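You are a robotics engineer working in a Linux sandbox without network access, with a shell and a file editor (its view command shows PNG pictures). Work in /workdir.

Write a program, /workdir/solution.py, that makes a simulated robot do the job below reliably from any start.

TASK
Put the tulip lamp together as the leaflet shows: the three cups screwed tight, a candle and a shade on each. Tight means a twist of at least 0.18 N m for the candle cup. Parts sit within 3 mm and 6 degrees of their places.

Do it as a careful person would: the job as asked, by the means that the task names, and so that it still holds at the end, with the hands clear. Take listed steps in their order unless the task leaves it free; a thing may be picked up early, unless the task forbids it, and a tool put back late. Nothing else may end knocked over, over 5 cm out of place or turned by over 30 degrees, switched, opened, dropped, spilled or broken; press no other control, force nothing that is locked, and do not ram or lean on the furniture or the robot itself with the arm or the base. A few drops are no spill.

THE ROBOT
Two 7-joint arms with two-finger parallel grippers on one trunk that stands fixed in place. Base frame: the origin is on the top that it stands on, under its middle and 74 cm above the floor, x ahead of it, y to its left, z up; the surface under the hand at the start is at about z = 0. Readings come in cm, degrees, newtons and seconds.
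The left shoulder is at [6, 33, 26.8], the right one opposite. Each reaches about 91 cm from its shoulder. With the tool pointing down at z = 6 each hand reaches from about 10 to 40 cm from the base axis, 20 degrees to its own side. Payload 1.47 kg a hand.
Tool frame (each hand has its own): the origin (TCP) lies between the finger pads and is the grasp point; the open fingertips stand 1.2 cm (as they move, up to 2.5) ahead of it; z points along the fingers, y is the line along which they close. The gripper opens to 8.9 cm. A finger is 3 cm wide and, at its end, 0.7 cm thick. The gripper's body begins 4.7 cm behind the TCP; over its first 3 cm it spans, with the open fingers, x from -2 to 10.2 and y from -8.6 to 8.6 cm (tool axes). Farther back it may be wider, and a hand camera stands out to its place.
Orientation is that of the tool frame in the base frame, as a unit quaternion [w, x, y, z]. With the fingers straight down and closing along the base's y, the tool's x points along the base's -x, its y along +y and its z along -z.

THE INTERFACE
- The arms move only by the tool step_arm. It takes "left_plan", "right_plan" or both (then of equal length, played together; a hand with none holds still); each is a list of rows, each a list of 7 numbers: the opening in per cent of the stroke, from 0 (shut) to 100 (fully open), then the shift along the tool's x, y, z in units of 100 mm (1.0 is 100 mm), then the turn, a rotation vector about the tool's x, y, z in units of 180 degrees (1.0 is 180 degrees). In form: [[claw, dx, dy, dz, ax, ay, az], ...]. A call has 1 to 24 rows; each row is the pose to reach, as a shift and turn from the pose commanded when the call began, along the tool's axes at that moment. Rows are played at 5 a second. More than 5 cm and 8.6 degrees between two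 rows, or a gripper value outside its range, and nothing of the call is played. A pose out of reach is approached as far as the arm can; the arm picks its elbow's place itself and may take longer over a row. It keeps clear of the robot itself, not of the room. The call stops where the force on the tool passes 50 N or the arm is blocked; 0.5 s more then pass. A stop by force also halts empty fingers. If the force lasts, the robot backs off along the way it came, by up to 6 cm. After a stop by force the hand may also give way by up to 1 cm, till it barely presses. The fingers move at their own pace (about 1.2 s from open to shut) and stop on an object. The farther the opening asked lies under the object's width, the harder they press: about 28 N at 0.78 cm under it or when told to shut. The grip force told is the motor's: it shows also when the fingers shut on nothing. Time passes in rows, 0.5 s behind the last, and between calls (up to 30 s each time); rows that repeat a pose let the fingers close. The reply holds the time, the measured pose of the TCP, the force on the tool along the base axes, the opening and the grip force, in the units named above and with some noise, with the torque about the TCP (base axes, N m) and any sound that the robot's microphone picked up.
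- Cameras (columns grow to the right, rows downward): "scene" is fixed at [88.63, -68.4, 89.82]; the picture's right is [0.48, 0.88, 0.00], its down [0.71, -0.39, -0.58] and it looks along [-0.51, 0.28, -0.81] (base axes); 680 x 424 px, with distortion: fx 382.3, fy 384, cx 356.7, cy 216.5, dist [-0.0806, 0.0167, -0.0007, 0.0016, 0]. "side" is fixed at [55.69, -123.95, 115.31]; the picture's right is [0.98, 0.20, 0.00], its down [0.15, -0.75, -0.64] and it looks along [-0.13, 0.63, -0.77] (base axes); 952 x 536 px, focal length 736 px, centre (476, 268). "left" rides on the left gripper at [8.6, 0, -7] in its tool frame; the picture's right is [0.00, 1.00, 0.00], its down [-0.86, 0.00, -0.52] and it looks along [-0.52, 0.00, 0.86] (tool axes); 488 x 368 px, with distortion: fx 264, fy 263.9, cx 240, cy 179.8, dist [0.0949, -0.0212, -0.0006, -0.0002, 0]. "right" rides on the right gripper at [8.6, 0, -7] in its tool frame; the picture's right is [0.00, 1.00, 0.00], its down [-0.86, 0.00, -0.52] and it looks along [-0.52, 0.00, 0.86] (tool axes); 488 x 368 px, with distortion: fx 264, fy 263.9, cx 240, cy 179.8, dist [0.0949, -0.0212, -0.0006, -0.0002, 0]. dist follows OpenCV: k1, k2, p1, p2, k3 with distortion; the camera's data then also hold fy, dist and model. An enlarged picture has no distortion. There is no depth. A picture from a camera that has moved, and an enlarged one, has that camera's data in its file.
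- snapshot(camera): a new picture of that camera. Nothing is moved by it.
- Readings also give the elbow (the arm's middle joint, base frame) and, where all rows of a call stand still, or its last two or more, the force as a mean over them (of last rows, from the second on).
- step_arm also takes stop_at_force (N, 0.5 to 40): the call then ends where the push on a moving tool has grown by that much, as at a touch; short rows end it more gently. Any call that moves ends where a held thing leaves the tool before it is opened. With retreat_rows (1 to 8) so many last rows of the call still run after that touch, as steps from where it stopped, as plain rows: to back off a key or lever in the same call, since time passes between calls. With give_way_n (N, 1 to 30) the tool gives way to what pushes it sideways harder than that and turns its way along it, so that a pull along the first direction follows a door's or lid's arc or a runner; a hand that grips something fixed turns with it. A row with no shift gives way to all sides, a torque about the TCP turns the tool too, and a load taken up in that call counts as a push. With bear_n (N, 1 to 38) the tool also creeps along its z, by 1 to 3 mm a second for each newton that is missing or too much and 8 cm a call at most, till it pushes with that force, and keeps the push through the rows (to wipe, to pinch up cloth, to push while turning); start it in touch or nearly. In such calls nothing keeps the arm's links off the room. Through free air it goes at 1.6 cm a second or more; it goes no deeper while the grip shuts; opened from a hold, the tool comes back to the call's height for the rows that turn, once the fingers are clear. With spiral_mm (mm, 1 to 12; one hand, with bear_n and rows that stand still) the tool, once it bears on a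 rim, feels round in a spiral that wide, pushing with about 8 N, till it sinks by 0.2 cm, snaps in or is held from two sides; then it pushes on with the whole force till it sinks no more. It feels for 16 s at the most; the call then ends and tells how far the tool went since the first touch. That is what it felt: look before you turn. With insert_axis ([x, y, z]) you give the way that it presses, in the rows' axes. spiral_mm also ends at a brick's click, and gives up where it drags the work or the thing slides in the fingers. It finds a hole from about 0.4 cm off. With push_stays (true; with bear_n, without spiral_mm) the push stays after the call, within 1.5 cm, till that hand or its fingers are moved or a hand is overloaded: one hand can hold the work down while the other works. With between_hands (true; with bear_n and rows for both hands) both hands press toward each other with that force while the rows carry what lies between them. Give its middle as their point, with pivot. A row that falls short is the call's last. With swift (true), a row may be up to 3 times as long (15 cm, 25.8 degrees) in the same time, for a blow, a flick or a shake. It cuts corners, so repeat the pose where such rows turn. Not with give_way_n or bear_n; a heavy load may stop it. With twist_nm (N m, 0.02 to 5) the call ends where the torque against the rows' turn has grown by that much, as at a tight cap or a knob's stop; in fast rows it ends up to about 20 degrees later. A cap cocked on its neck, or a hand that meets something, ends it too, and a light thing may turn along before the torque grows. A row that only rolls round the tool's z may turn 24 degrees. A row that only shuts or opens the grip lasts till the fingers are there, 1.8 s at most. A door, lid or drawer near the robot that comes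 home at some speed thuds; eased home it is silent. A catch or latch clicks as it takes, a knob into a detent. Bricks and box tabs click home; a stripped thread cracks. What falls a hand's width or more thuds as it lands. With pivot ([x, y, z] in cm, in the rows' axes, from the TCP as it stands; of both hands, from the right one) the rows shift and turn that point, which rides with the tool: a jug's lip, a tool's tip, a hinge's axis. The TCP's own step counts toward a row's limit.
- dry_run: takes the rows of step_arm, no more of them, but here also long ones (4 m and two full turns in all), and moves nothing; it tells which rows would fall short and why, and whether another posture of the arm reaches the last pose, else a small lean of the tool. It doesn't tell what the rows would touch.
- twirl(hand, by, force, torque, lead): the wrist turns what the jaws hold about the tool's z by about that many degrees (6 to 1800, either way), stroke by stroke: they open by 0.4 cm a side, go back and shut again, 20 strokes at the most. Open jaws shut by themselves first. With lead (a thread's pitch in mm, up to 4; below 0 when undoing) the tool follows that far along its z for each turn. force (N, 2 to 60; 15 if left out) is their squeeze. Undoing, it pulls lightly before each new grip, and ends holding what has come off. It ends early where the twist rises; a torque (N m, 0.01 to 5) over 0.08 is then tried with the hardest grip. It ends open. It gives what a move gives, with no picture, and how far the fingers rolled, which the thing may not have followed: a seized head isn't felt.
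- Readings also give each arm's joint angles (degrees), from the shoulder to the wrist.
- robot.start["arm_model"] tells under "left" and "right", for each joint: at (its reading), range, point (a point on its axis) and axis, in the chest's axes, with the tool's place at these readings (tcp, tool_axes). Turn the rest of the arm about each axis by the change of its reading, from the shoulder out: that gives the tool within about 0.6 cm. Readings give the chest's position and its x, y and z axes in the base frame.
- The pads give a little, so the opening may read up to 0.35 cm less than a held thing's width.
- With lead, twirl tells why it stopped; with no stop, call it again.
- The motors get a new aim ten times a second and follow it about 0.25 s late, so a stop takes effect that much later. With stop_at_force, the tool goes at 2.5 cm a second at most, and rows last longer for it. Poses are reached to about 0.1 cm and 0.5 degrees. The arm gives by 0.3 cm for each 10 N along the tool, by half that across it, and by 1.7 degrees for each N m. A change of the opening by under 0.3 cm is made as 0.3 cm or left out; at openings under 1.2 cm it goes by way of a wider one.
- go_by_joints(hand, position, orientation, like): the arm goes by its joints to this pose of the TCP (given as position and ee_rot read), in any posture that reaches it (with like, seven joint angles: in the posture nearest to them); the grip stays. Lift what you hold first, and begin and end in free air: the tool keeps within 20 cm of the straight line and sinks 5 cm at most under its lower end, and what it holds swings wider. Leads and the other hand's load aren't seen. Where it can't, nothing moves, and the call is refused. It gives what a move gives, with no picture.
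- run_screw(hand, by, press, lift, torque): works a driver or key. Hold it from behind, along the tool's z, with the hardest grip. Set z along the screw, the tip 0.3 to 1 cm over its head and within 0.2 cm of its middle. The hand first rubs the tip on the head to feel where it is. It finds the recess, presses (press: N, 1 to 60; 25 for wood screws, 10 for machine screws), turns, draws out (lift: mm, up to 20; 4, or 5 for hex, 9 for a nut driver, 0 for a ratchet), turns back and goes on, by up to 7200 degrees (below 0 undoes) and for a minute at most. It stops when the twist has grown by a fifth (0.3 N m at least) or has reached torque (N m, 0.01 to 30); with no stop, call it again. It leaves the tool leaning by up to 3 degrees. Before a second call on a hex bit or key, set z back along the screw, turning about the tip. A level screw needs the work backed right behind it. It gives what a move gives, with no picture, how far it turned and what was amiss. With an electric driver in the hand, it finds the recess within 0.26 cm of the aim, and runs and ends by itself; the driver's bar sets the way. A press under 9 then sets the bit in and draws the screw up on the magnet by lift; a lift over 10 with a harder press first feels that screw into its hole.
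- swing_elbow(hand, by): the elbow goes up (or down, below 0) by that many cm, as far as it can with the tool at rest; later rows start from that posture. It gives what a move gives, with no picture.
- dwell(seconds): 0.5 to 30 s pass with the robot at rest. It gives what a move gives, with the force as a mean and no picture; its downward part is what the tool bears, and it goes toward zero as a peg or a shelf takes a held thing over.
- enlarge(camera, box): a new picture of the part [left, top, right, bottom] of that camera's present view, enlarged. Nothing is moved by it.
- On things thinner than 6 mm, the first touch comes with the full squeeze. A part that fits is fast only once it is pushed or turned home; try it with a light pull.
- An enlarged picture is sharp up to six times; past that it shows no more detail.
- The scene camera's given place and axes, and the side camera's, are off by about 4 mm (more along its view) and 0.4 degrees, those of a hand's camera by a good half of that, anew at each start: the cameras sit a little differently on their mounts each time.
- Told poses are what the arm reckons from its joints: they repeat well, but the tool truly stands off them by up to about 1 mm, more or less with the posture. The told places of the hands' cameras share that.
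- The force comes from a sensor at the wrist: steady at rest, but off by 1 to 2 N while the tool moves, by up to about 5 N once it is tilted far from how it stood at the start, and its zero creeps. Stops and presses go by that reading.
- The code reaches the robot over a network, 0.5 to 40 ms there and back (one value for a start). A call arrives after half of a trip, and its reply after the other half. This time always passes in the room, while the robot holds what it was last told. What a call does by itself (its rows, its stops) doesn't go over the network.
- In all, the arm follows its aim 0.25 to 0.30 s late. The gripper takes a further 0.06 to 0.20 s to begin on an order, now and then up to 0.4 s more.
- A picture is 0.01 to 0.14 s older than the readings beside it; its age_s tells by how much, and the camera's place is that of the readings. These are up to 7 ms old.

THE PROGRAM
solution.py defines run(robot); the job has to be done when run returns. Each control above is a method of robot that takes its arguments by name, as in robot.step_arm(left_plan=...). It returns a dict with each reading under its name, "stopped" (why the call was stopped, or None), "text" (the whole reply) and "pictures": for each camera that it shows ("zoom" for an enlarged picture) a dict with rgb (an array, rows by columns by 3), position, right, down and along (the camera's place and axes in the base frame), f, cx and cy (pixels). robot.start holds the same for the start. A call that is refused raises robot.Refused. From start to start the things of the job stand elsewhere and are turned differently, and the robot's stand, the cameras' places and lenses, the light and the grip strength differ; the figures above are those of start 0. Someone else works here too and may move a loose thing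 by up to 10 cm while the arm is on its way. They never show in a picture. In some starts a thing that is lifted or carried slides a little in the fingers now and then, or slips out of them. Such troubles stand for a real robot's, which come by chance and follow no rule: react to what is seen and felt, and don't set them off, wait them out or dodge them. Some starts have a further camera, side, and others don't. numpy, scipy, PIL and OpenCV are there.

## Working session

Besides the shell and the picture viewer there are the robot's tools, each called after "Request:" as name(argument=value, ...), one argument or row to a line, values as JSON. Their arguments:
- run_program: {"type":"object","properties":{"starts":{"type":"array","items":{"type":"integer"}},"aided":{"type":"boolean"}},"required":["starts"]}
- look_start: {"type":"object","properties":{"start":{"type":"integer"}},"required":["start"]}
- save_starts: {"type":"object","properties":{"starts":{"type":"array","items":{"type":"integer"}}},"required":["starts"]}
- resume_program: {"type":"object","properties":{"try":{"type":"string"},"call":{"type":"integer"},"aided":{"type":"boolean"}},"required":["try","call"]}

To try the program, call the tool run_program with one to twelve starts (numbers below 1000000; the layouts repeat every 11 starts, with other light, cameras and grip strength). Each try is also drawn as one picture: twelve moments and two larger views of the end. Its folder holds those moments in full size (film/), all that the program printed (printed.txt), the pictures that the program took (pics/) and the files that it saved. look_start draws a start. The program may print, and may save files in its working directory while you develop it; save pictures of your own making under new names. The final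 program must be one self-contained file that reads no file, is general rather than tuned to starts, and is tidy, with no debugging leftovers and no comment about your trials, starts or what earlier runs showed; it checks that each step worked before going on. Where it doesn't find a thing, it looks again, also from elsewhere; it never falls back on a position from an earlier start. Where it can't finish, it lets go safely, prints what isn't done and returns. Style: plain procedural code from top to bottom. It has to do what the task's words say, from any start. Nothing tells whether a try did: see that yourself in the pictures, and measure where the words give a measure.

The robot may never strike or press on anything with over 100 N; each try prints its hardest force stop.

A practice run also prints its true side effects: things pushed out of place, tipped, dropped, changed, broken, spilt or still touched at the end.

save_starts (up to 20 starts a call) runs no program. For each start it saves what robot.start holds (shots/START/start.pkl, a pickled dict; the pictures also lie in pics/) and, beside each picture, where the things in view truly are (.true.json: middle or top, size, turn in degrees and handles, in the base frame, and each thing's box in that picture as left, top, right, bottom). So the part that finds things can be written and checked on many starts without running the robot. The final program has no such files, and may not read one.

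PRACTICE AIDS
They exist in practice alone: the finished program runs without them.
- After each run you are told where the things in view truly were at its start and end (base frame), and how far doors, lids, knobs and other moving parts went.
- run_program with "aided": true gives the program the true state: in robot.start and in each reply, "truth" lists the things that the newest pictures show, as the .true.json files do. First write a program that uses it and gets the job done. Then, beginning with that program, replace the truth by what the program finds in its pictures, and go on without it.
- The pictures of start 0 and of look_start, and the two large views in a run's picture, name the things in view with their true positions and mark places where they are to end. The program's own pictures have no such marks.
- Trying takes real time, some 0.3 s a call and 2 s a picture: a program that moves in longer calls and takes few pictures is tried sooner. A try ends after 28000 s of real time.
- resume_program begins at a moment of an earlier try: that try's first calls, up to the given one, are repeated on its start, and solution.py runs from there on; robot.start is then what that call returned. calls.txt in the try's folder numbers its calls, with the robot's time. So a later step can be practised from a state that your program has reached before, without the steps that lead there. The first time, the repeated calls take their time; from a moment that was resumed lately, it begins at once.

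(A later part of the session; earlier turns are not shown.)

View /workdir/runs/015_start11/film.png

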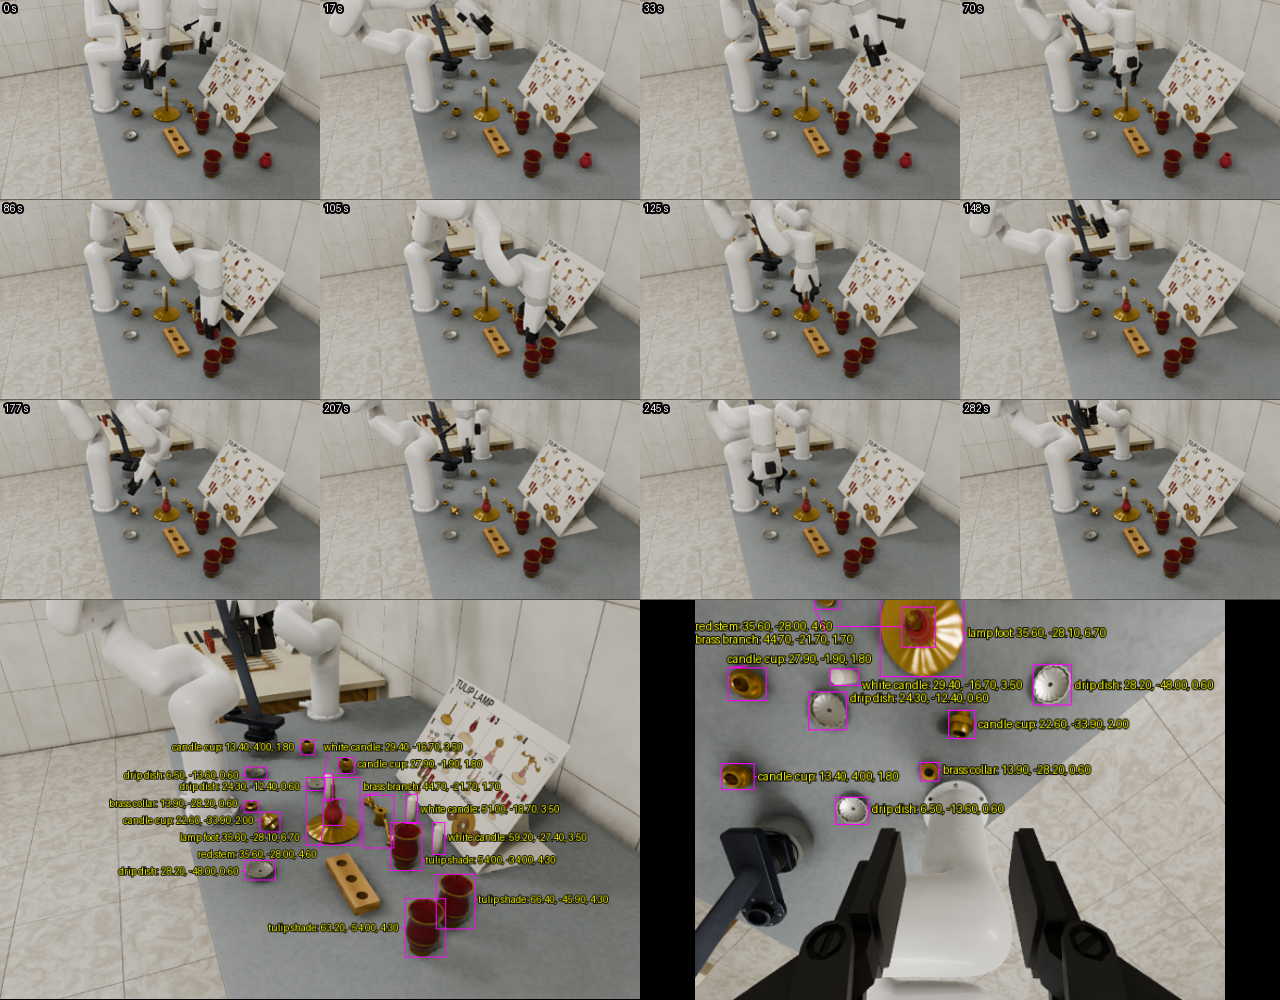

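```bash
cd /workdir; ls runs/015_start11/film; cat runs/015_start10/log.txt | grep -v confirm | cut -c1-200 | sed 's/array//g'
```

```text
00_0s.png
01_17s.png
02_33s.png
03_70s.png
04_86s.png
05_105s.png
06_125s.png
07_148s.png
08_177s.png
09_207s.png
10_245s.png
11_282s.png
   52.9    [1] foot foot [35.49 28.01] key along 42.8 mount [-0.31  0.98 -5.94 -0.4  -0.12  0.01] match 0.82 [0.91, 0.91, 0.9, 0.87]
   52.9  taking the stem at [27.  -8.5  2.6] lean 0
   84.3    [4] held stem 0.8 0.81 [-0.08 -0.    6.91] (([ 0.03, -0.02,  6.88]), ([-0.,  1., -0.])) (([ 0.11, -0.03,  6.76]), ([0.2, 0.8, 0. ]))
   84.3    [5] lamp foot 0.81 [0.05 0.05 0.  ] 42.8
   94.5    [6] lower  False short 5.38 push [ 0.3 -0.6 -0.1] [35.5  28.08  7.43]
   95.8    [7] lower  False short 4.61 push [ 0.  -0.6  0.1] [35.48 28.1   6.66]
   97.5    [8] lower  False short 2.98 push [-0.2 -0.5  0.2] [35.48 28.06  5.03]
   98.4    [9] lower  False short 2.91 push [-0.5 -0.5  0.3] [35.5  28.06  4.96]
  108.9    [10] spiral  stopped in row 1 (left hand): it sank and bears again, or is held from two sides; the commanded pose is now the measured one [-0.1  -0.09 -2.96]
  108.9    [11] lower  False short -0.05 push [0.4 0.7 1.3] [35.41 28.02  2.  ]
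  113.0    [12] seat stem 0.79 [-0.04 -0.    0.13] 0.5
  113.0  the stem is on post 0
  113.0  taking the collar at [41.7 53.9  0.6] lean 0
  129.1    [15] held collar 0.87 0.87 [ 0.02 -0.    2.77] (([ 0.04, -0.04,  2.74]), ([ 0. , -0.1,  0. ])) (([ 0.11, -0.04,  2.68]), ([0.2, 0.4, 0. ]))
  129.1    [16] lamp foot 0.88 [0.   0.04 0.  ] 42.8
  135.3    [17] lower  False short 3.91 push [-0.3 -0.5  0.1] [35.49 28.08 11.14]
  138.9    [18] lower  False short 0.72 push [-0.2 -0.2  0.1] [35.48 28.07  7.95]
  139.9    [19] lower  False short 0.68 push [-0.2 -0.1  0.1] [35.47 28.07  7.91]
  146.3    [20] spiral  stopped in row 1 (left hand): it sank and bears again, or is held from two sides; the commanded pose is now the measured one [-0.05 -0.1  -0.78]
  146.3    [21] lower  False short -0.1 push [0.1 0.1 0.7] [35.42 27.97  7.13]
  150.2    [22] seat collar 0.88 [-0.04 -0.1   0.08] 0.4
  150.2  the collar is on post 0
  150.2  taking the branch at [38.3 15.6  1.7] lean 0
  167.4    [25] held branch 0.75 0.75 [ 0.   -0.    3.32] (([-0.07, -0.07,  3.32]), ([-0.1, -0.1, -0.1])) (([-0.  , -0.05,  3.26]), ([-0.3,  0. , -0.1]))
  167.4    [26] lamp foot 0.8 [-0.04 -0.09  0.  ] 42.8
  171.9    [27] lower  False short 4.68 push [-0.4  0.2 -0.1] [35.54 28.   13.11]
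  174.7    [28] lower  False short 2.78 push [-1.9  0.2  0.1] [35.51 28.   11.21]
  178.8    [29] lower  True short 0.04 push [-0.1  0.   0.1] [35.37 28.03  8.47]
  182.4    [30] seat branch 0.7 [-0.03  0.04 -0.11] 0.3
  182.4  the branch is on post 0
  182.4  taking the dish at [73.3 48.9  0.6] lean 0
  201.7    [33] held dish 0.73 0.73 [-0.06 -0.    2.44] (([-0.05, -0.03,  2.42]), ([-0. , -0.8, -0. ])) (([ 0.04, -0.03,  2.34]), ([-0.1, -0.3,  0. ]))
  201.7    [34] prelamp  [-0.02  0.05  0.  ] 42.9
  201.7    [35] lamp foot 0.77 [-0.03  0.03  0.  ] 42.9
  206.3    [36] lower  False short 1.29 push [0.5 0.9 0.5] [35.49 27.99 13.12]
  207.4    [37] lower  False short 1.27 push [0.3 1.  0.2] [35.51 27.99 13.1 ]
  221.4    [38] spiral  stopped in row 1 (left hand): it sank and bears again, or is held from two sides; the commanded pose is now the measured one [ 0.13  0.09 -1.66]
  221.4    [39] lower  False short -0.39 push [-0.6  0.8  1.9] [35.64 28.08 11.44]
  225.7    [40] seat dish 0.7 [ 0.03 -0.05  0.05] 0.5
  225.7  the dish is on post 0
  225.7  taking the dish at [57.4 56.   0.6] lean 0
  243.1    [43] held dish 0.73 0.73 [-0.1   0.    2.47] (([-0.06,  0.03,  2.45]), ([-0.1, -0.9, -0. ])) (([0.09, 0.05, 2.32]), ([ 0.3, -0.8, -0. ]))
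  243.1    [44] prelamp  [0.03 0.05 0.  ] 42.5
  243.1    [45] lamp foot 0.85 [0.02 0.05 0.  ] 42.4
  249.0    [46] lower  True short 0.05 push [0.  0.1 0.1] [29.26 22.39  9.48]
  252.5    [47] seat dish 0.77 [-0.03 -0.03 -0.06] 0.1
  252.5  the dish is on post -1
  252.5  taking the dish at [34.8 49.8  0.6] lean 0
  269.6    [50] held dish 0.69 0.68 [-0.04  0.    2.49] (([-0.04, -0.04,  2.48]), ([-0.1, -0.7,  0. ])) (([ 0.05, -0.04,  2.39]), ([-0.1, -0.3,  0. ]))
  269.6    [51] prelamp  [-0.05 -0.04  0.  ] 42.1
  269.6    [52] lamp foot 0.85 [-0.07 -0.06  0.  ] 42.1
  275.5    [53] lower  True short 0.02 push [ 0.1  0.1 -0.3] [41.77 33.75  9.45]
  278.8    [54] seat dish 0.72 [ 0.04  0.01 -0.04] 0.2
  278.8  the dish is on post 1
  278.8  taking the cup at [61.9 43.8  1.8] lean 0
  293.5    [57] held cup 0.84 0.84 [-0.02  0.01  3.78] (([ 0.08, -0.03,  3.71]), ([ 0.,  0., -0.])) (([ 0.14, -0.04,  3.65]), ([0.1, 0.2, 0. ]))
  293.5    [58] prelamp  [ 0.08 -0.    0.  ] 42.1
  293.5    [59] lamp foot 0.72 [0.08 0.02 0.  ] 42.1
  298.9    [60] lower  False short 0.01 push [-1.6  0.1 -0.9] [35.45 28.01 12.46]
  377.3  the cup was turned by 1108.0 degrees: the twist at the wrist rose to the torque asked for
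  379.6    [61] seat cup 0.89 [-0.05 -0.   -0.  ] 0.3
  379.6  the cup is on post 0
  379.6  taking the cup at [45.2 44.   1.8] lean 0
  401.8    [64] held cup 0.84 0.84 [-0.03  0.    3.8 ] (([0.1 , 0.04, 3.74]), ([-0.1,  0. , -0. ])) (([0.14, 0.04, 3.69]), ([-0.2,  0. ,  0. ]))
  401.8    [65] prelamp  [-0.06 -0.06  0.  ] 41.8
  401.8    [66] lamp foot 0.77 [-0.06 -0.05  0.  ] 41.7
  407.2    [67] lower  False short 0.03 push [0.1 0.3 1.2] [29.12 22.42 10.08]
  475.6  the cup was turned by 1000.0 degrees: None
  500.1  the cup was turned by 81.0 degrees: the twist at the wrist rose to the torque asked for
  503.3    [68] seat cup 0.47 [ 0.02 -0.   -0.07] 0.3
  503.3    [69] seat2 cup 0.73 [-0.35  0.3  -0.04] 1.5
  503.3  the cup is on post -1
  503.3  taking the cup at [48.2 36.1  1.8] lean 0
  522.4    [72] held cup 0.82 0.82 [-0.06  0.01  3.81] (([ 0.01, -0.02,  3.75]), ([-0. ,  0.1,  0. ])) (([ 0.06, -0.02,  3.71]), ([-0.1,  0.2, -0. ]))
  522.4    [73] prelamp  [-0.12 -0.1   0.  ] 41.3
  522.4    [74] lamp foot 0.73 [-0.12 -0.07  0.  ] 41.4
  526.8    [75] lower  False short 0.71 push [-0.3  0.1 -0.1] [41.69 33.59 10.76]
  528.8    [76] lower  False short 0.06 push [-0.7 -0.2  0.3] [41.68 33.58 10.11]
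  607.3  the cup was turned by 1088.0 degrees: the twist at the wrist rose to the torque asked for
  609.7    [77] seat cup 0.62 [-0.01 -0.04  0.11] 0.8
  609.7    [78] seat2 cup 0.87 [-0.09  0.22  0.06] 0.2
  609.7  the cup is on post 1
  609.7  taking the candle at [25.2  8.6  3.5] lean 0
  628.5    [81] held candle 0.79 0.75 [-0.    0.01  6.53] (([-0.01,  0.01,  6.54]), ([-0. ,  0.8,  0. ])) (([0.06, 0.01, 6.24]), ([-0., -8.,  0.]))
  628.5    [82] lamp foot 0.83 [-0.13  0.33  0.  ] 41.4
  632.9    [83] lower  False short 1.56 push [-0.1  0.1  0. ] [35.25 28.22 15.51]
  635.2    [84] lower  True short 0.0 push [-0.2  0.   0.3] [35.22 28.21 13.95]
  638.9    [85] seat candle 0.89 [ 0.05 -0.01  0.1 ] 0.4
  638.9  the candle is on post 0
  638.9  taking the candle at [10.7 23.5  3.5] lean -35
  656.3    [88] held candle 0.82 0.75 [ 2.14 -0.    4.69] (([2.25, 0.05, 4.63]), ([ 0.4,  1.2, -0. ])) (([2.26, 0.04, 4.53]), ([-0.7, -3.5,  0. ]))
  664.6  taking the candle at [32.1 11.1  3.5] lean 0
  682.7    [91] held candle 0.78 0.68 [-0.07  0.01  6.48] (([0.1 , 0.  , 6.48]), ([ 0.5,  0.9, -0. ])) (([0.03, 0.01, 6.51]), ([-0.4, -5.1,  0. ]))
  682.7    [92] lamp foot 0.8 [0.03 0.   0.  ] 40.8
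  687.2    [93] lower  False short 1.51 push [ 0.4 -0.1  0. ] [28.84 22.68 13.06]
  689.3    [94] lower  True short -0.01 push [0.2 0.3 0.1] [28.84 22.68 11.54]
  692.8    [95] seat candle 0.91 [ 0.01 -0.06  0.13] 0.4
  692.8  the candle is on post -1
  692.8  taking the candle at [17.2 26.6  3.5] lean -35
  710.9    [98] held candle 0.8 0.76 [2.11 0.01 4.71] (([2.16, 0.09, 4.67]), ([ 0.3,  0.8, -0. ])) (([2.17, 0.08, 4.58]), ([-1.1, -3.8,  0. ]))
  719.1  taking the candle at [32.  11.1  3.5] lean 0
  733.9    [101] held candle 0.81 0.81 [-0.02  0.01  6.44] (([ 0.09, -0.05,  6.43]), ([0. , 0.6, 0. ])) (([ 0.13, -0.04,  6.37]), ([0. , 0.4, 0. ]))
  733.9    [102] lamp foot 0.8 [-0.04 -0.02  0.  ] 41.2
  739.7    [103] lower  False short 0.03 push [ 0.1 -0.1  0.6] [41.63 33.85 11.58]
  743.2    [104] seat candle 0.91 [0.05 0.02 0.18] 0.6
  743.2  the candle is on post 1
  743.2  taking the shade at [22.8  1.6  4.2] lean 0
  764.3    [107] held shade 0.82 0.88 [-0.08 -0.02  6.47] (([0.06, 0.12, 6.48]), ([-0.,  0.,  0.])) (([0.21, 0.  , 6.32]), ([ 0. , -0.4, -0. ]))
  764.3    [108] lamp foot 0.83 [0.04 0.02 0.  ] 40.9
  773.4    [109] lower  True short 0.12 push [-0.4  0.6  3.2] [28.8  22.7  12.27]
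  777.1    [110] seat shade 0.88 [-0.01 -0.06  0.1 ] 0.2
  777.1  the shade is on post -1
  777.1  taking the shade at [3.8 9.9 4.2] lean 0
  799.4    [113] held shade 0.85 0.88 [ 0.02 -0.01  6.46] (([-0.12,  0.  ,  6.41]), ([ 0. , -0.3, -0. ])) (([-0.04, -0.06,  6.34]), ([ 0. , -0.4, -0. ]))
  799.4    [114] lamp foot 0.82 [-0.06 -0.04  0.  ] 41.3
  808.5    [115] lower  True short 0.1 push [-0.6  0.   2.3] [41.58 33.81 12.25]
  812.2    [116] seat shade 0.89 [0.05 0.09 0.11] 0.3
  812.2  the shade is on post 1
  812.2  taking the shade at [22.  39.8  4.2] lean -16
  828.3    [119] held shade 0.91 0.93 [ 1.11 -0.    5.35] (([ 1.19, -0.04,  5.29]), ([0.3, 0.5, 0. ])) (([ 1.2 , -0.05,  5.24]), ([ 0.4, -0. ,  0. ]))
  836.3  taking the shade at [31.4 44.8  4.2] lean 0
  851.7    [122] held shade 0.82 0.88 [-0.08 -0.01  6.5 ] (([-0.09, -0.08,  6.51]), ([-0.1,  0.4,  0. ])) (([-0.02, -0.02,  6.36]), ([-0.1, -0.2,  0. ]))
  851.7    [123] lamp foot 0.85 [0.05 0.03 0.  ] 41.3
  860.9    [124] lower  True short 0.12 push [0.4 0.  3.2] [35.17 28.18 14.67]
  862.1    [125] lower  False short 0.12 push [0.1 0.  1.4] [35.17 28.18 14.67]
  865.8    [126] seat shade 0.92 [-0.02  0.    0.15] 0.2
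  865.8  the shade is on post 0
```

```bash
cd /workdir; cat runs/015_start26/log.txt | grep -v -e confirm -e prelamp -e ' held ' | cut -c1-150 ; head -75 runs/015_start18/log.txt | grep -v -e confirm -e prelamp -e ' held '| cut -c1-150
```

```text
   54.7    [1] foot foot [28.47 21.  ] key along 42.1 mount [-2.67  1.55  0.78  0.03  0.01 -0.09] match 0.76 [0.89, 0.93, 0.92, 0.87]
   54.7  taking the stem at [11.3 -1.9  2.6] lean 0
   77.0  could not take the stem: it is not between the fingers
   86.8  taking the stem at [20.2 -3.   2.6] lean 0
  105.9    [7] lamp foot 0.83 [0.02 0.05 0.  ] 42.1
  118.3    [8] lower  True short 0.02 push [ 0.4  0.4 -0.1] [28.43 21.02  2.07]
  122.5    [9] seat stem 0.79 [-0.02 -0.03  0.1 ] 0.3
  122.5  the stem is on post 0
  122.5  taking the collar at [67.  43.9  0.6] lean 0
  142.0    [13] lamp foot 0.9 [0.01 0.04 0.  ] 42.1
  150.7    [14] lower  False short 0.73 push [-0.3 -0.2 -0.1] [28.47 21.05  7.96]
  153.1    [15] lower  False short 0.06 push [-0.3 -0.8  0. ] [28.47 21.06  7.29]
  156.9    [16] seat collar 0.91 [-0.03 -0.03  0.06] 0.1
  156.9  the collar is on post 0
  156.9  taking the branch at [41.2 14.   1.7] lean 0
  172.3    [20] lamp foot 0.82 [-0.03 -0.04  0.  ] 42.1
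  180.8    [21] lower  True short -0.0 push [-0.3  0.1 -0.2] [28.46 21.04  8.43]
  184.6    [22] seat branch 0.73 [ 0.02 -0.01 -0.03] 0.2
  184.6  the branch is on post 0
  184.6  taking the dish at [53.  25.3  0.6] lean 0
  200.6    [27] lamp foot 0.81 [-0.04 -0.05  0.  ] 42.0
  206.6    [28] lower  True short 0.07 push [ 0.6  0.  -0.1] [28.43 20.97 11.9 ]
  210.0    [29] seat dish 0.73 [ 0.01 -0.    0.02] 0.3
  210.0  the dish is on post 0
  210.0  taking the dish at [31.7 48.4  0.6] lean 0
  230.2    [34] lamp foot 0.86 [0.01 0.05 0.  ] 42.2
  235.0    [35] lower  True short -0.01 push [ 0.2 -0.2  0.8] [22.13 15.32  9.42]
  238.4    [36] seat dish 0.78 [-0.04 -0.01  0.  ] 0.5
  238.4  the dish is on post -1
  238.4  taking the dish at [22.3 32.9  0.6] lean -30
  264.7  taking the dish at [33.1 40.2  0.6] lean 0
  280.5    [44] lamp foot 0.87 [-0.02  0.02  0.  ] 41.1
  285.9    [45] lower  True short -0.0 push [-0.4  0.4 -0.1] [34.86 26.6   9.43]
  289.3    [46] seat dish 0.75 [ 0.04 -0.02  0.01] 0.6
  289.3  the dish is on post 1
  289.3  taking the cup at [58.8 50.7  1.8] lean 0
  306.1    [51] lamp foot 0.74 [ 0.05 -0.06  0.  ] 41.1
  311.6    [52] lower  False short 0.04 push [-1.4  1.2  1.2] [28.45 21.01 12.49]
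  389.0  the cup was turned by 1087.0 degrees: the twist at the wrist rose to the torque asked for
  391.4    [53] seat cup 0.91 [-0.03  0.03  0.01] 0.4
  391.4  the cup is on post 0
  391.4  taking the cup at [45.7 34.6  1.8] lean 0
  410.5    [58] lamp foot 0.78 [-0.02 -0.    0.  ] 41.4
  415.9    [59] lower  False short 0.07 push [ 0.9 -0.5 -2.2] [22.12 15.44 10.12]
  485.7  the cup was turned by 1020.0 degrees: None
  510.2  the cup was turned by 90.0 degrees: the twist at the wrist rose to the torque asked for
  512.6    [60] seat cup 0.51 [ 0.01  0.05 -0.09] 0.5
  512.6    [61] seat2 cup 0.8 [-0.31  0.16 -0.  ] 0.5
  512.6  the cup is on post -1
  512.6  taking the cup at [17.4 26.6  1.8] lean 42
  537.3  taking the cup at [33.  40.3  1.8] lean 0
  554.6    [69] lamp foot 0.77 [-0.08 -0.07  0.  ] 40.6
  559.5    [70] lower  False short 0.08 push [-0.5 -0.5  0.6] [34.78 26.46 10.13]
  637.0  the cup was turned by 1083.0 degrees: the twist at the wrist rose to the torque asked for
  639.4    [71] seat cup 0.92 [-0.09  0.06  0.  ] 0.4
  639.4  the cup is on post 1
  639.4  taking the candle at [14.2 -8.5  3.5] lean 0
  657.6    [75] lamp foot 0.83 [-0.1   0.09  0.  ] 40.6
  663.5    [76] lower  True short 0.04 push [-0.3 -0.1  0.6] [28.22 21.01 13.99]
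  667.1    [77] seat candle 0.89 [ 0.02 -0.01  0.11] 0.1
  667.1  the candle is on post 0
  667.1  taking the candle at [ 30.6 -16.1   3.5] lean 0
  687.4    [81] lamp foot 0.83 [ 0.01 -0.01  0.  ] 40.7
  693.3    [82] lower  True short 0.04 push [ 0.  -0.4  1.9] [21.85 15.46 11.59]
  696.9    [83] seat candle 0.92 [ 0.02 -0.02  0.08] 0.2
  696.9  the candle is on post -1
  696.9  taking the candle at [37.2 30.4  3.5] lean -16
  722.5  taking the candle at [40.  33.   3.5] lean 0
  737.7    [90] lamp foot 0.82 [ 0.01 -0.01  0.  ] 40.6
  743.5    [91] lower  True short 0.02 push [-0.1  0.2  2. ] [34.74 26.57 11.57]
  747.1    [92] seat candle 0.92 [-0.01  0.04  0.06] 0.3
  747.1  the candle is on post 1
  747.1  taking the shade at [27.3  0.2  4.2] lean 0
  766.5    [96] lamp foot 0.84 [0.02 0.01 0.  ] 40.6
  775.8    [97] lower  True short 0.13 push [-0.2  0.1  2.2] [21.83 15.46 12.28]
  779.6    [98] seat shade 0.92 [-0.02 -0.04  0.14] 0.1
  779.6  the shade is on post -1
  779.6  taking the shade at [  3.5 -10.    4.2] lean -8
  799.2  the arm refused a move: it found no way there; nothing moved
  809.7  taking the shade at [  6.  -13.    4.2] lean 0
  821.9  the arm refused a move: it found no way there; nothing moved
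  829.2    [105] lamp foot 0.82 [-0.02 -0.01  0.  ] 40.7
  838.5    [106] lower  True short 0.11 push [ 0.4 -0.1  3. ] [34.81 26.5  12.26]
  842.3    [107] seat shade 0.9 [ 0.05 -0.01  0.14] 0.1
  842.3  the shade is on post 1
  842.3  taking the shade at [-4.3 20.7  4.2] lean -16
  874.6  taking the shade at [12.9 -6.3  4.2] lean 0
  891.4    [114] lamp foot 0.84 [-0.01  0.    0.  ] 40.7
  900.7    [115] lower  True short 0.11 push [-0.1  0.   1.4] [28.25 21.01 14.66]
  904.5    [116] seat shade 0.94 [0.04 0.01 0.16] 0.1
  904.5  the shade is on post 0
   54.0    [1] foot foot [ 35.51 -28.01] key along 142.1 mount [-0.11 -3.36  0.85 -0.28  0.39 -0.47] match 0.82 [0.93, 0.9, 0.94, 0.92]
   54.0  taking the stem at [ 62.8 -43.8   2.6] lean 0
  101.4    [5] lamp foot 0.88 [ 0.03 -0.04  0.  ] 142.1
  112.0    [6] lower  False short 2.4 push [-0.3 -0.6 -0.2] [ 35.53 -27.99   4.45]
  113.7    [7] lower  False short 0.64 push [-0.3 -0.6 -0.3] [ 35.53 -28.     2.69]
  115.5    [8] lower  True short 0.01 push [-0.2 -0.2 -0.1] [ 35.51 -28.01   2.06]
  119.8    [9] seat stem 0.85 [0.01 0.04 0.07] 0.3
  119.8  the stem is on post 0
  119.8  taking the collar at [19.4  5.8  0.6] lean 0
  135.5    [13] lamp foot 0.91 [ 0.   -0.03  0.  ] 142.1
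  144.5    [14] lower  False short 0.72 push [ 0.2 -0.1 -0.3] [ 35.48 -28.09   7.95]
  146.4    [15] lower  True short 0.02 push [ 0.4  0.2 -0.2] [ 35.47 -28.1    7.25]
  150.3    [16] seat collar 0.93 [-0.01  0.02  0.04] 0.1
  150.3  the collar is on post 0
  150.3  taking the branch at [ 43.4 -19.7   1.7] lean 0
  165.4    [20] lamp foot 0.86 [-0.02  0.09  0.  ] 142.1
  171.7    [21] lower  False short 2.72 push [-0.3  0.1  0.8] [ 35.47 -28.01  11.15]
  172.6    [22] lower  False short 2.72 push [-0.2  0.2  0.1] [ 35.47 -28.01  11.15]
  181.7    [24] lower  False short -0.08 push [0.7 0.6 0.5] [ 35.49 -28.05   8.35]
  185.4    [25] seat branch 0.69 [ 0.02  0.01 -0.05] 0.9
  185.4  the branch is on post 0
  185.4  taking the dish at [13.4 -0.9  0.6] lean -16
  211.5  taking the dish at [14.8 -0.1  0.6] lean 0
  225.9    [33] lamp foot 0.78 [-0.03 -0.04  0.  ] 140.8
  231.1    [34] lower  True short -0.01 push [ 0.  -0.1  0. ] [ 35.45 -28.02  11.82]
  234.3    [35] seat dish 0.75 [ 0.04  0.02 -0.03] 0.3
  234.3  the dish is on post 0
  234.3  taking the dish at [ 25.7 -20.9   0.6] lean -35
  261.5  taking the dish at [ 27.4 -15.    0.6] lean 0
  279.1    [43] lamp foot 0.91 [ 0.04 -0.06  0.  ] 139.7
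  284.4    [44] lower  True short 0.04 push [0.1 0.  0.1] [ 42.   -33.6    9.47]
  287.8    [45] seat dish 0.79 [ 0.02 -0.01  0.04] 0.3
  287.8  the dish is on post -1
  287.8  taking the dish at [ 18.2 -34.    0.6] lean -30
  317.1  taking the dish at [ 27.5 -15.    0.6] lean 0
  333.5    [53] lamp foot 0.89 [-0.1   0.06  0.  ] 140.2
  338.9    [54] lower  True short 0.02 push [ 0.3 -0.3 -0.1] [ 28.93 -22.62   9.45]
  342.2    [55] seat dish 0.79 [-0.    0.06  0.02] 0.8
  342.2  the dish is on post 1
  342.2  taking the cup at [27.2  4.4  1.8] lean 0
```

```bash
cd /workdir && ls && wc -l src/*.py dev/*.py && cat dev/build.sh && cat src/a_head.py src/b_shapes.py
```

```text
dev
keep
m1.png
m2.png
pics
runs
shots
solution.py
src
start0
    54 src/a_head.py
   121 src/b_shapes.py
   296 src/c_pictures.py
   203 src/d_finding.py
   215 src/e_motion.py
   227 src/f_looking.py
   309 src/g_picking.py
   261 src/h_building.py
    79 dev/ba.py
    68 dev/base0.py
    34 dev/dbg.py
     4 dev/ed.py
    24 dev/grid.py
    37 dev/kin0.py
    57 dev/lib.py
     1 dev/model10.py
    10 dev/mont.py
    18 dev/ortho.py
     9 dev/raw.py
    10 dev/show.py
    27 dev/t1.py
     7 dev/t_ba1.py
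     6 dev/t_ba2.py
    19 dev/t_ba3.py
    29 dev/t_find.py
    37 dev/t_held.py
    20 dev/t_route.py
    34 dev/t_survey.py
     8 dev/truth.py
  2224 total
cd /workdir; (for f in src/*.py; do cat $f; echo; echo; done; cat dev/dbg.py) > solution.py; python -c "import solution"; wc -l solution.py
"""Puts the tulip lamp together: stem, collar, branch, dishes, cups, candles, shades.

Lengths are in cm, angles in degrees, forces in N.  A pose is a point p and a matrix R whose
columns are the axes.  A thing is a dict with its kind and the pose of the middle of its underside.
"""
import cv2
import numpy as np
from scipy.spatial.transform import Rotation

X, Y, Z = np.eye(3)
world = {}


# ---------------------------------------------------------------- small geometry

def turn(axis, degrees):
    return Rotation.from_rotvec(np.asarray(axis, float) * np.radians(degrees)).as_matrix()


def heading(degrees):
    return np.array([np.cos(np.radians(degrees)), np.sin(np.radians(degrees)), 0.0])


def azimuth(v):
    return np.degrees(np.arctan2(v[..., 1], v[..., 0]))


def wrap(degrees):
    return (degrees + 180) % 360 - 180


def unit(v):
    return v / (np.linalg.norm(v, axis=-1, keepdims=True) + 1e-12)


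def angle_between(a, b):
    return np.degrees(np.arccos(np.clip(a @ b, -1, 1)))


def turn_onto(a, b):
    """The smallest rotation that takes direction a to direction b."""
    return turn(unit(np.cross(a, b)), angle_between(a, b))


def level_distance(a, b):
    return np.linalg.norm((a - b)[..., :2], axis=-1)


def tool_down(yaw, lean=0.0):
    """Fingers down and the camera's side towards yaw; a positive lean swings the fingers that way."""
    x = heading(yaw)
    return np.column_stack([x, np.cross(-Z, x), -Z]) @ turn(Y, lean)


# ---------------------------------------------------------------- shapes

def lathe(profile, creases=(), p=(0, 0, 0), R=np.eye(3)):
    """A solid of revolution.  profile: (radius, height) round its section; creases: corners seen as lines."""
    profile = np.array(profile, float)
    radius, top = profile.max(0)
    section = np.zeros((int(top * 40) + 3, int(radius * 40) + 3), np.uint8)
    outline = np.round(profile * 40 + [0, 1]).astype(np.int32)
    cv2.fillPoly(section, [outline], 1)
    return dict(profile=profile, creases=creases, p=np.array(p, float), R=R,
                half=np.array([radius, radius, top / 2]), section=cv2.erode(section, np.ones((3, 3))) > 0)


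def rod(radius, a, b):
    a, b = np.array(a, float), np.array(b, float)
    length = np.linalg.norm(b - a)
    return lathe([(0, 0), (radius, 0), (radius, length), (0, length)], (), a, turn_onto(Z, unit(b - a)))


def box(size, p=(0, 0, 0), R=np.eye(3)):
    """A box that stands with the middle of its underside at p."""
    return dict(p=np.array(p, float), R=R, half=np.array(size, float) / 2)


def stud(p):
    return lathe([(0, 0), (0.3, 0), (0.3, 1.48), (0.2, 1.6), (0, 1.6)], (), p)


def branch_solids():
    solids = [lathe([(0, 0), (1.5, 0), (1.4, 0.4), (1.25, 0.9), (1.12, 2.5), (1.28, 3.0), (1.48, 3.4), (0, 3.4)], (6,)),
              box((1.34, 0.84, 0.04), (0, 0, 3.36))]
    bends = [(1.1, 1.6), (2.3, 2.35), (3.2, 2.62), (4.0, 2.3), (4.9, 1.1), (5.8, 0.54), (7.3, 0.52)]
    for side in (-1, 1):
        solids += [lathe([(0, 0), (1.28, 0), (1.28, 0.98), (0, 0.98)], (2,), (side * ARM, 0, 0)), stud((side * ARM, 0, 1))]
        solids += [rod(0.4, (side * a[0], 0, a[1]), (side * b[0], 0, b[1])) for a, b in zip(bends, bends[1:])]
    return solids


ARM = 8.5
SHAPES = {
    "stem": [lathe([(0.77, 0), (1.45, 0), (1.45, 0.4), (2.08, 1.3), (2.16, 2.2), (1.52, 3.6), (1.22, 4.5),
                    (1.4, 5.2), (0.77, 5.2)], (0, 1, 7, 8))],
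    "collar": [lathe([(0.9, 0), (1.5, 0), (1.7, 0.2), (1.7, 1.0), (1.5, 1.2), (0.9, 1.2), (0.78, 1.07), (0.78, 0.13)],
                     (3, 4, 5, 6))],
    "branch": branch_solids(),
    "dish": [lathe([(0.43, 0), (1.3, 0), (2.66, 0.6), (2.81, 1.2), (2.61, 1.2), (2.42, 0.67), (1.3, 0.4), (0.35, 0.4)],
                   (0, 3, 4, 5, 7))],
    "cup": [lathe([(0.33, 0), (1.2, 0), (1.2, 0.8), (2.1, 1.4), (2.1, 2.4), (1.55, 2.4), (1.55, 3.37), (1.4, 3.6),
                   (1.12, 3.6), (1.04, 3.46), (1.04, 1.8), (0.33, 1.8)], (0, 1, 4, 5, 7, 8, 9))],
    "candle": [lathe([(0, 0), (0.87, 0), (0.97, 0.2), (0.97, 6.4), (0.4, 7.0), (0, 7.0)], (3,))],
    "shade": [lathe([(1.65, 0), (1.96, 0), (1.9, 1.1), (2.57, 2.17), (2.87, 3.6), (2.7, 5.2), (2.36, 6.9),
                     (2.47, 7.6), (2.9, 8.5), (2.65, 8.5), (2.17, 7.0), (2.55, 3.6), (1.6, 1.1)], (0, 1, 8, 9))],
    "foot": [lathe([(0, 0), (5.98, 0), (5.98, 0.58), (1.6, 2.0), (0, 2.0)]),
             lathe([(0, 0), (0.7, 0), (0.7, 6.4), (0, 6.4)], (), (0, 0, 2)),
             box((1.2, 0.7, 3.4), (0, 0, 8.4)), stud((0, 0, 11.8))],
    "block": [box((15.0, 5.0, 2.1))],
    "leaflet": [box((42.0, 0.3, 30.3), (0, -9.4, 0), turn(X, -30))],
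    "column": [lathe([(0, 0), (6.4, 0), (6.4, 1.0), (0, 1.0)]), rod(4.8, (0, 0, 0), (0, 0, 32))],
    "trunk": [rod(5.4, (0, 0, 0), (0, 0, 8)), box((21, 5.5, 3.5), (-2, 0, 8)), rod(2.3, (-0.5, 0, 10), (-14, 0, 75))],
}
SHAPES.update(key=SHAPES["foot"][2:3], pin=SHAPES["foot"][1::2])
BULK = dict(SHAPES, branch=[box((19.6, 3.0, 3.4))], leaflet=SHAPES["leaflet"] + [box((42, 14, 9), (0, 3, 0))])
BULK_SEEN = dict(SHAPES, leaflet=SHAPES["leaflet"] + [box((42, 0.3, 22), (0, 9.6, 0), turn(X, 22)), box((42, 19, 0.3))])


def thing(kind, p, R=np.eye(3)):
    return dict(kind=kind, p=np.array(p, float), R=R)


def solids_of(things, shapes=SHAPES):
    """The solids of these things, placed in the base frame."""
    return [dict(s, p=t["p"] + t["R"] @ s["p"], R=t["R"] @ s["R"]) for t in things for s in shapes[t["kind"]]]


def height_of(kind):
    return max(s["p"][2] + 2 * s["half"][2] * s["R"][2, 2] for s in SHAPES[kind])


def radius_of(kind):
    return SHAPES[kind][0]["half"][0]


def middle(t):
    return t["p"] + t["R"][:, 2] * height_of(t["kind"]) / 2


def hull_rings(solid, count=24):
    """Rings of points, (rings, count, 3); each two neighbours span one convex piece of the solid."""
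    if "profile" in solid:
        around = np.linspace(0, 2 * np.pi, count, endpoint=False)
        r, z = solid["profile"].T[:, :, None]
        local = np.stack([r * np.cos(around), r * np.sin(around), z + 0 * around], -1)
    else:
        local = np.array([[(x, y, z) for x in (-1, 1) for y in (-1, 1)] for z in (0, 2)]) * solid["half"]
    return local @ solid["R"].T + solid["p"]


def distance_to(solid, points):
    """Signed distance from points to the cylinder or box that bounds the solid."""
    local = np.abs((points - solid["p"]) @ solid["R"] - [0, 0, solid["half"][2]])
    if "profile" in solid:
        local = np.stack([np.hypot(local[..., 0], local[..., 1]), local[..., 2]], -1) - solid["half"][1:]
    else:
        local = local - solid["half"]
    return np.linalg.norm(np.maximum(local, 0), axis=-1) + np.minimum(local.max(-1), 0)


def fingertip(opening):
    """How far the fingertips stand ahead of the TCP at this opening."""
    return np.sqrt(5.5 ** 2 - (opening / 2 - 0.9) ** 2) - 3.0


def finger_solids(p, R, opening):
    solids = []
    for side in (-1, 1):
        for thickness, back in ((0.95, 0.0), (1.5, 0.75), (2.6, 3.4)):
            corner = np.array([0, side * (opening + thickness) / 2, fingertip(opening) - 7])
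            solids.append(box((3.1, thickness, 7 - back), p + R @ corner, R))
    return solids
```

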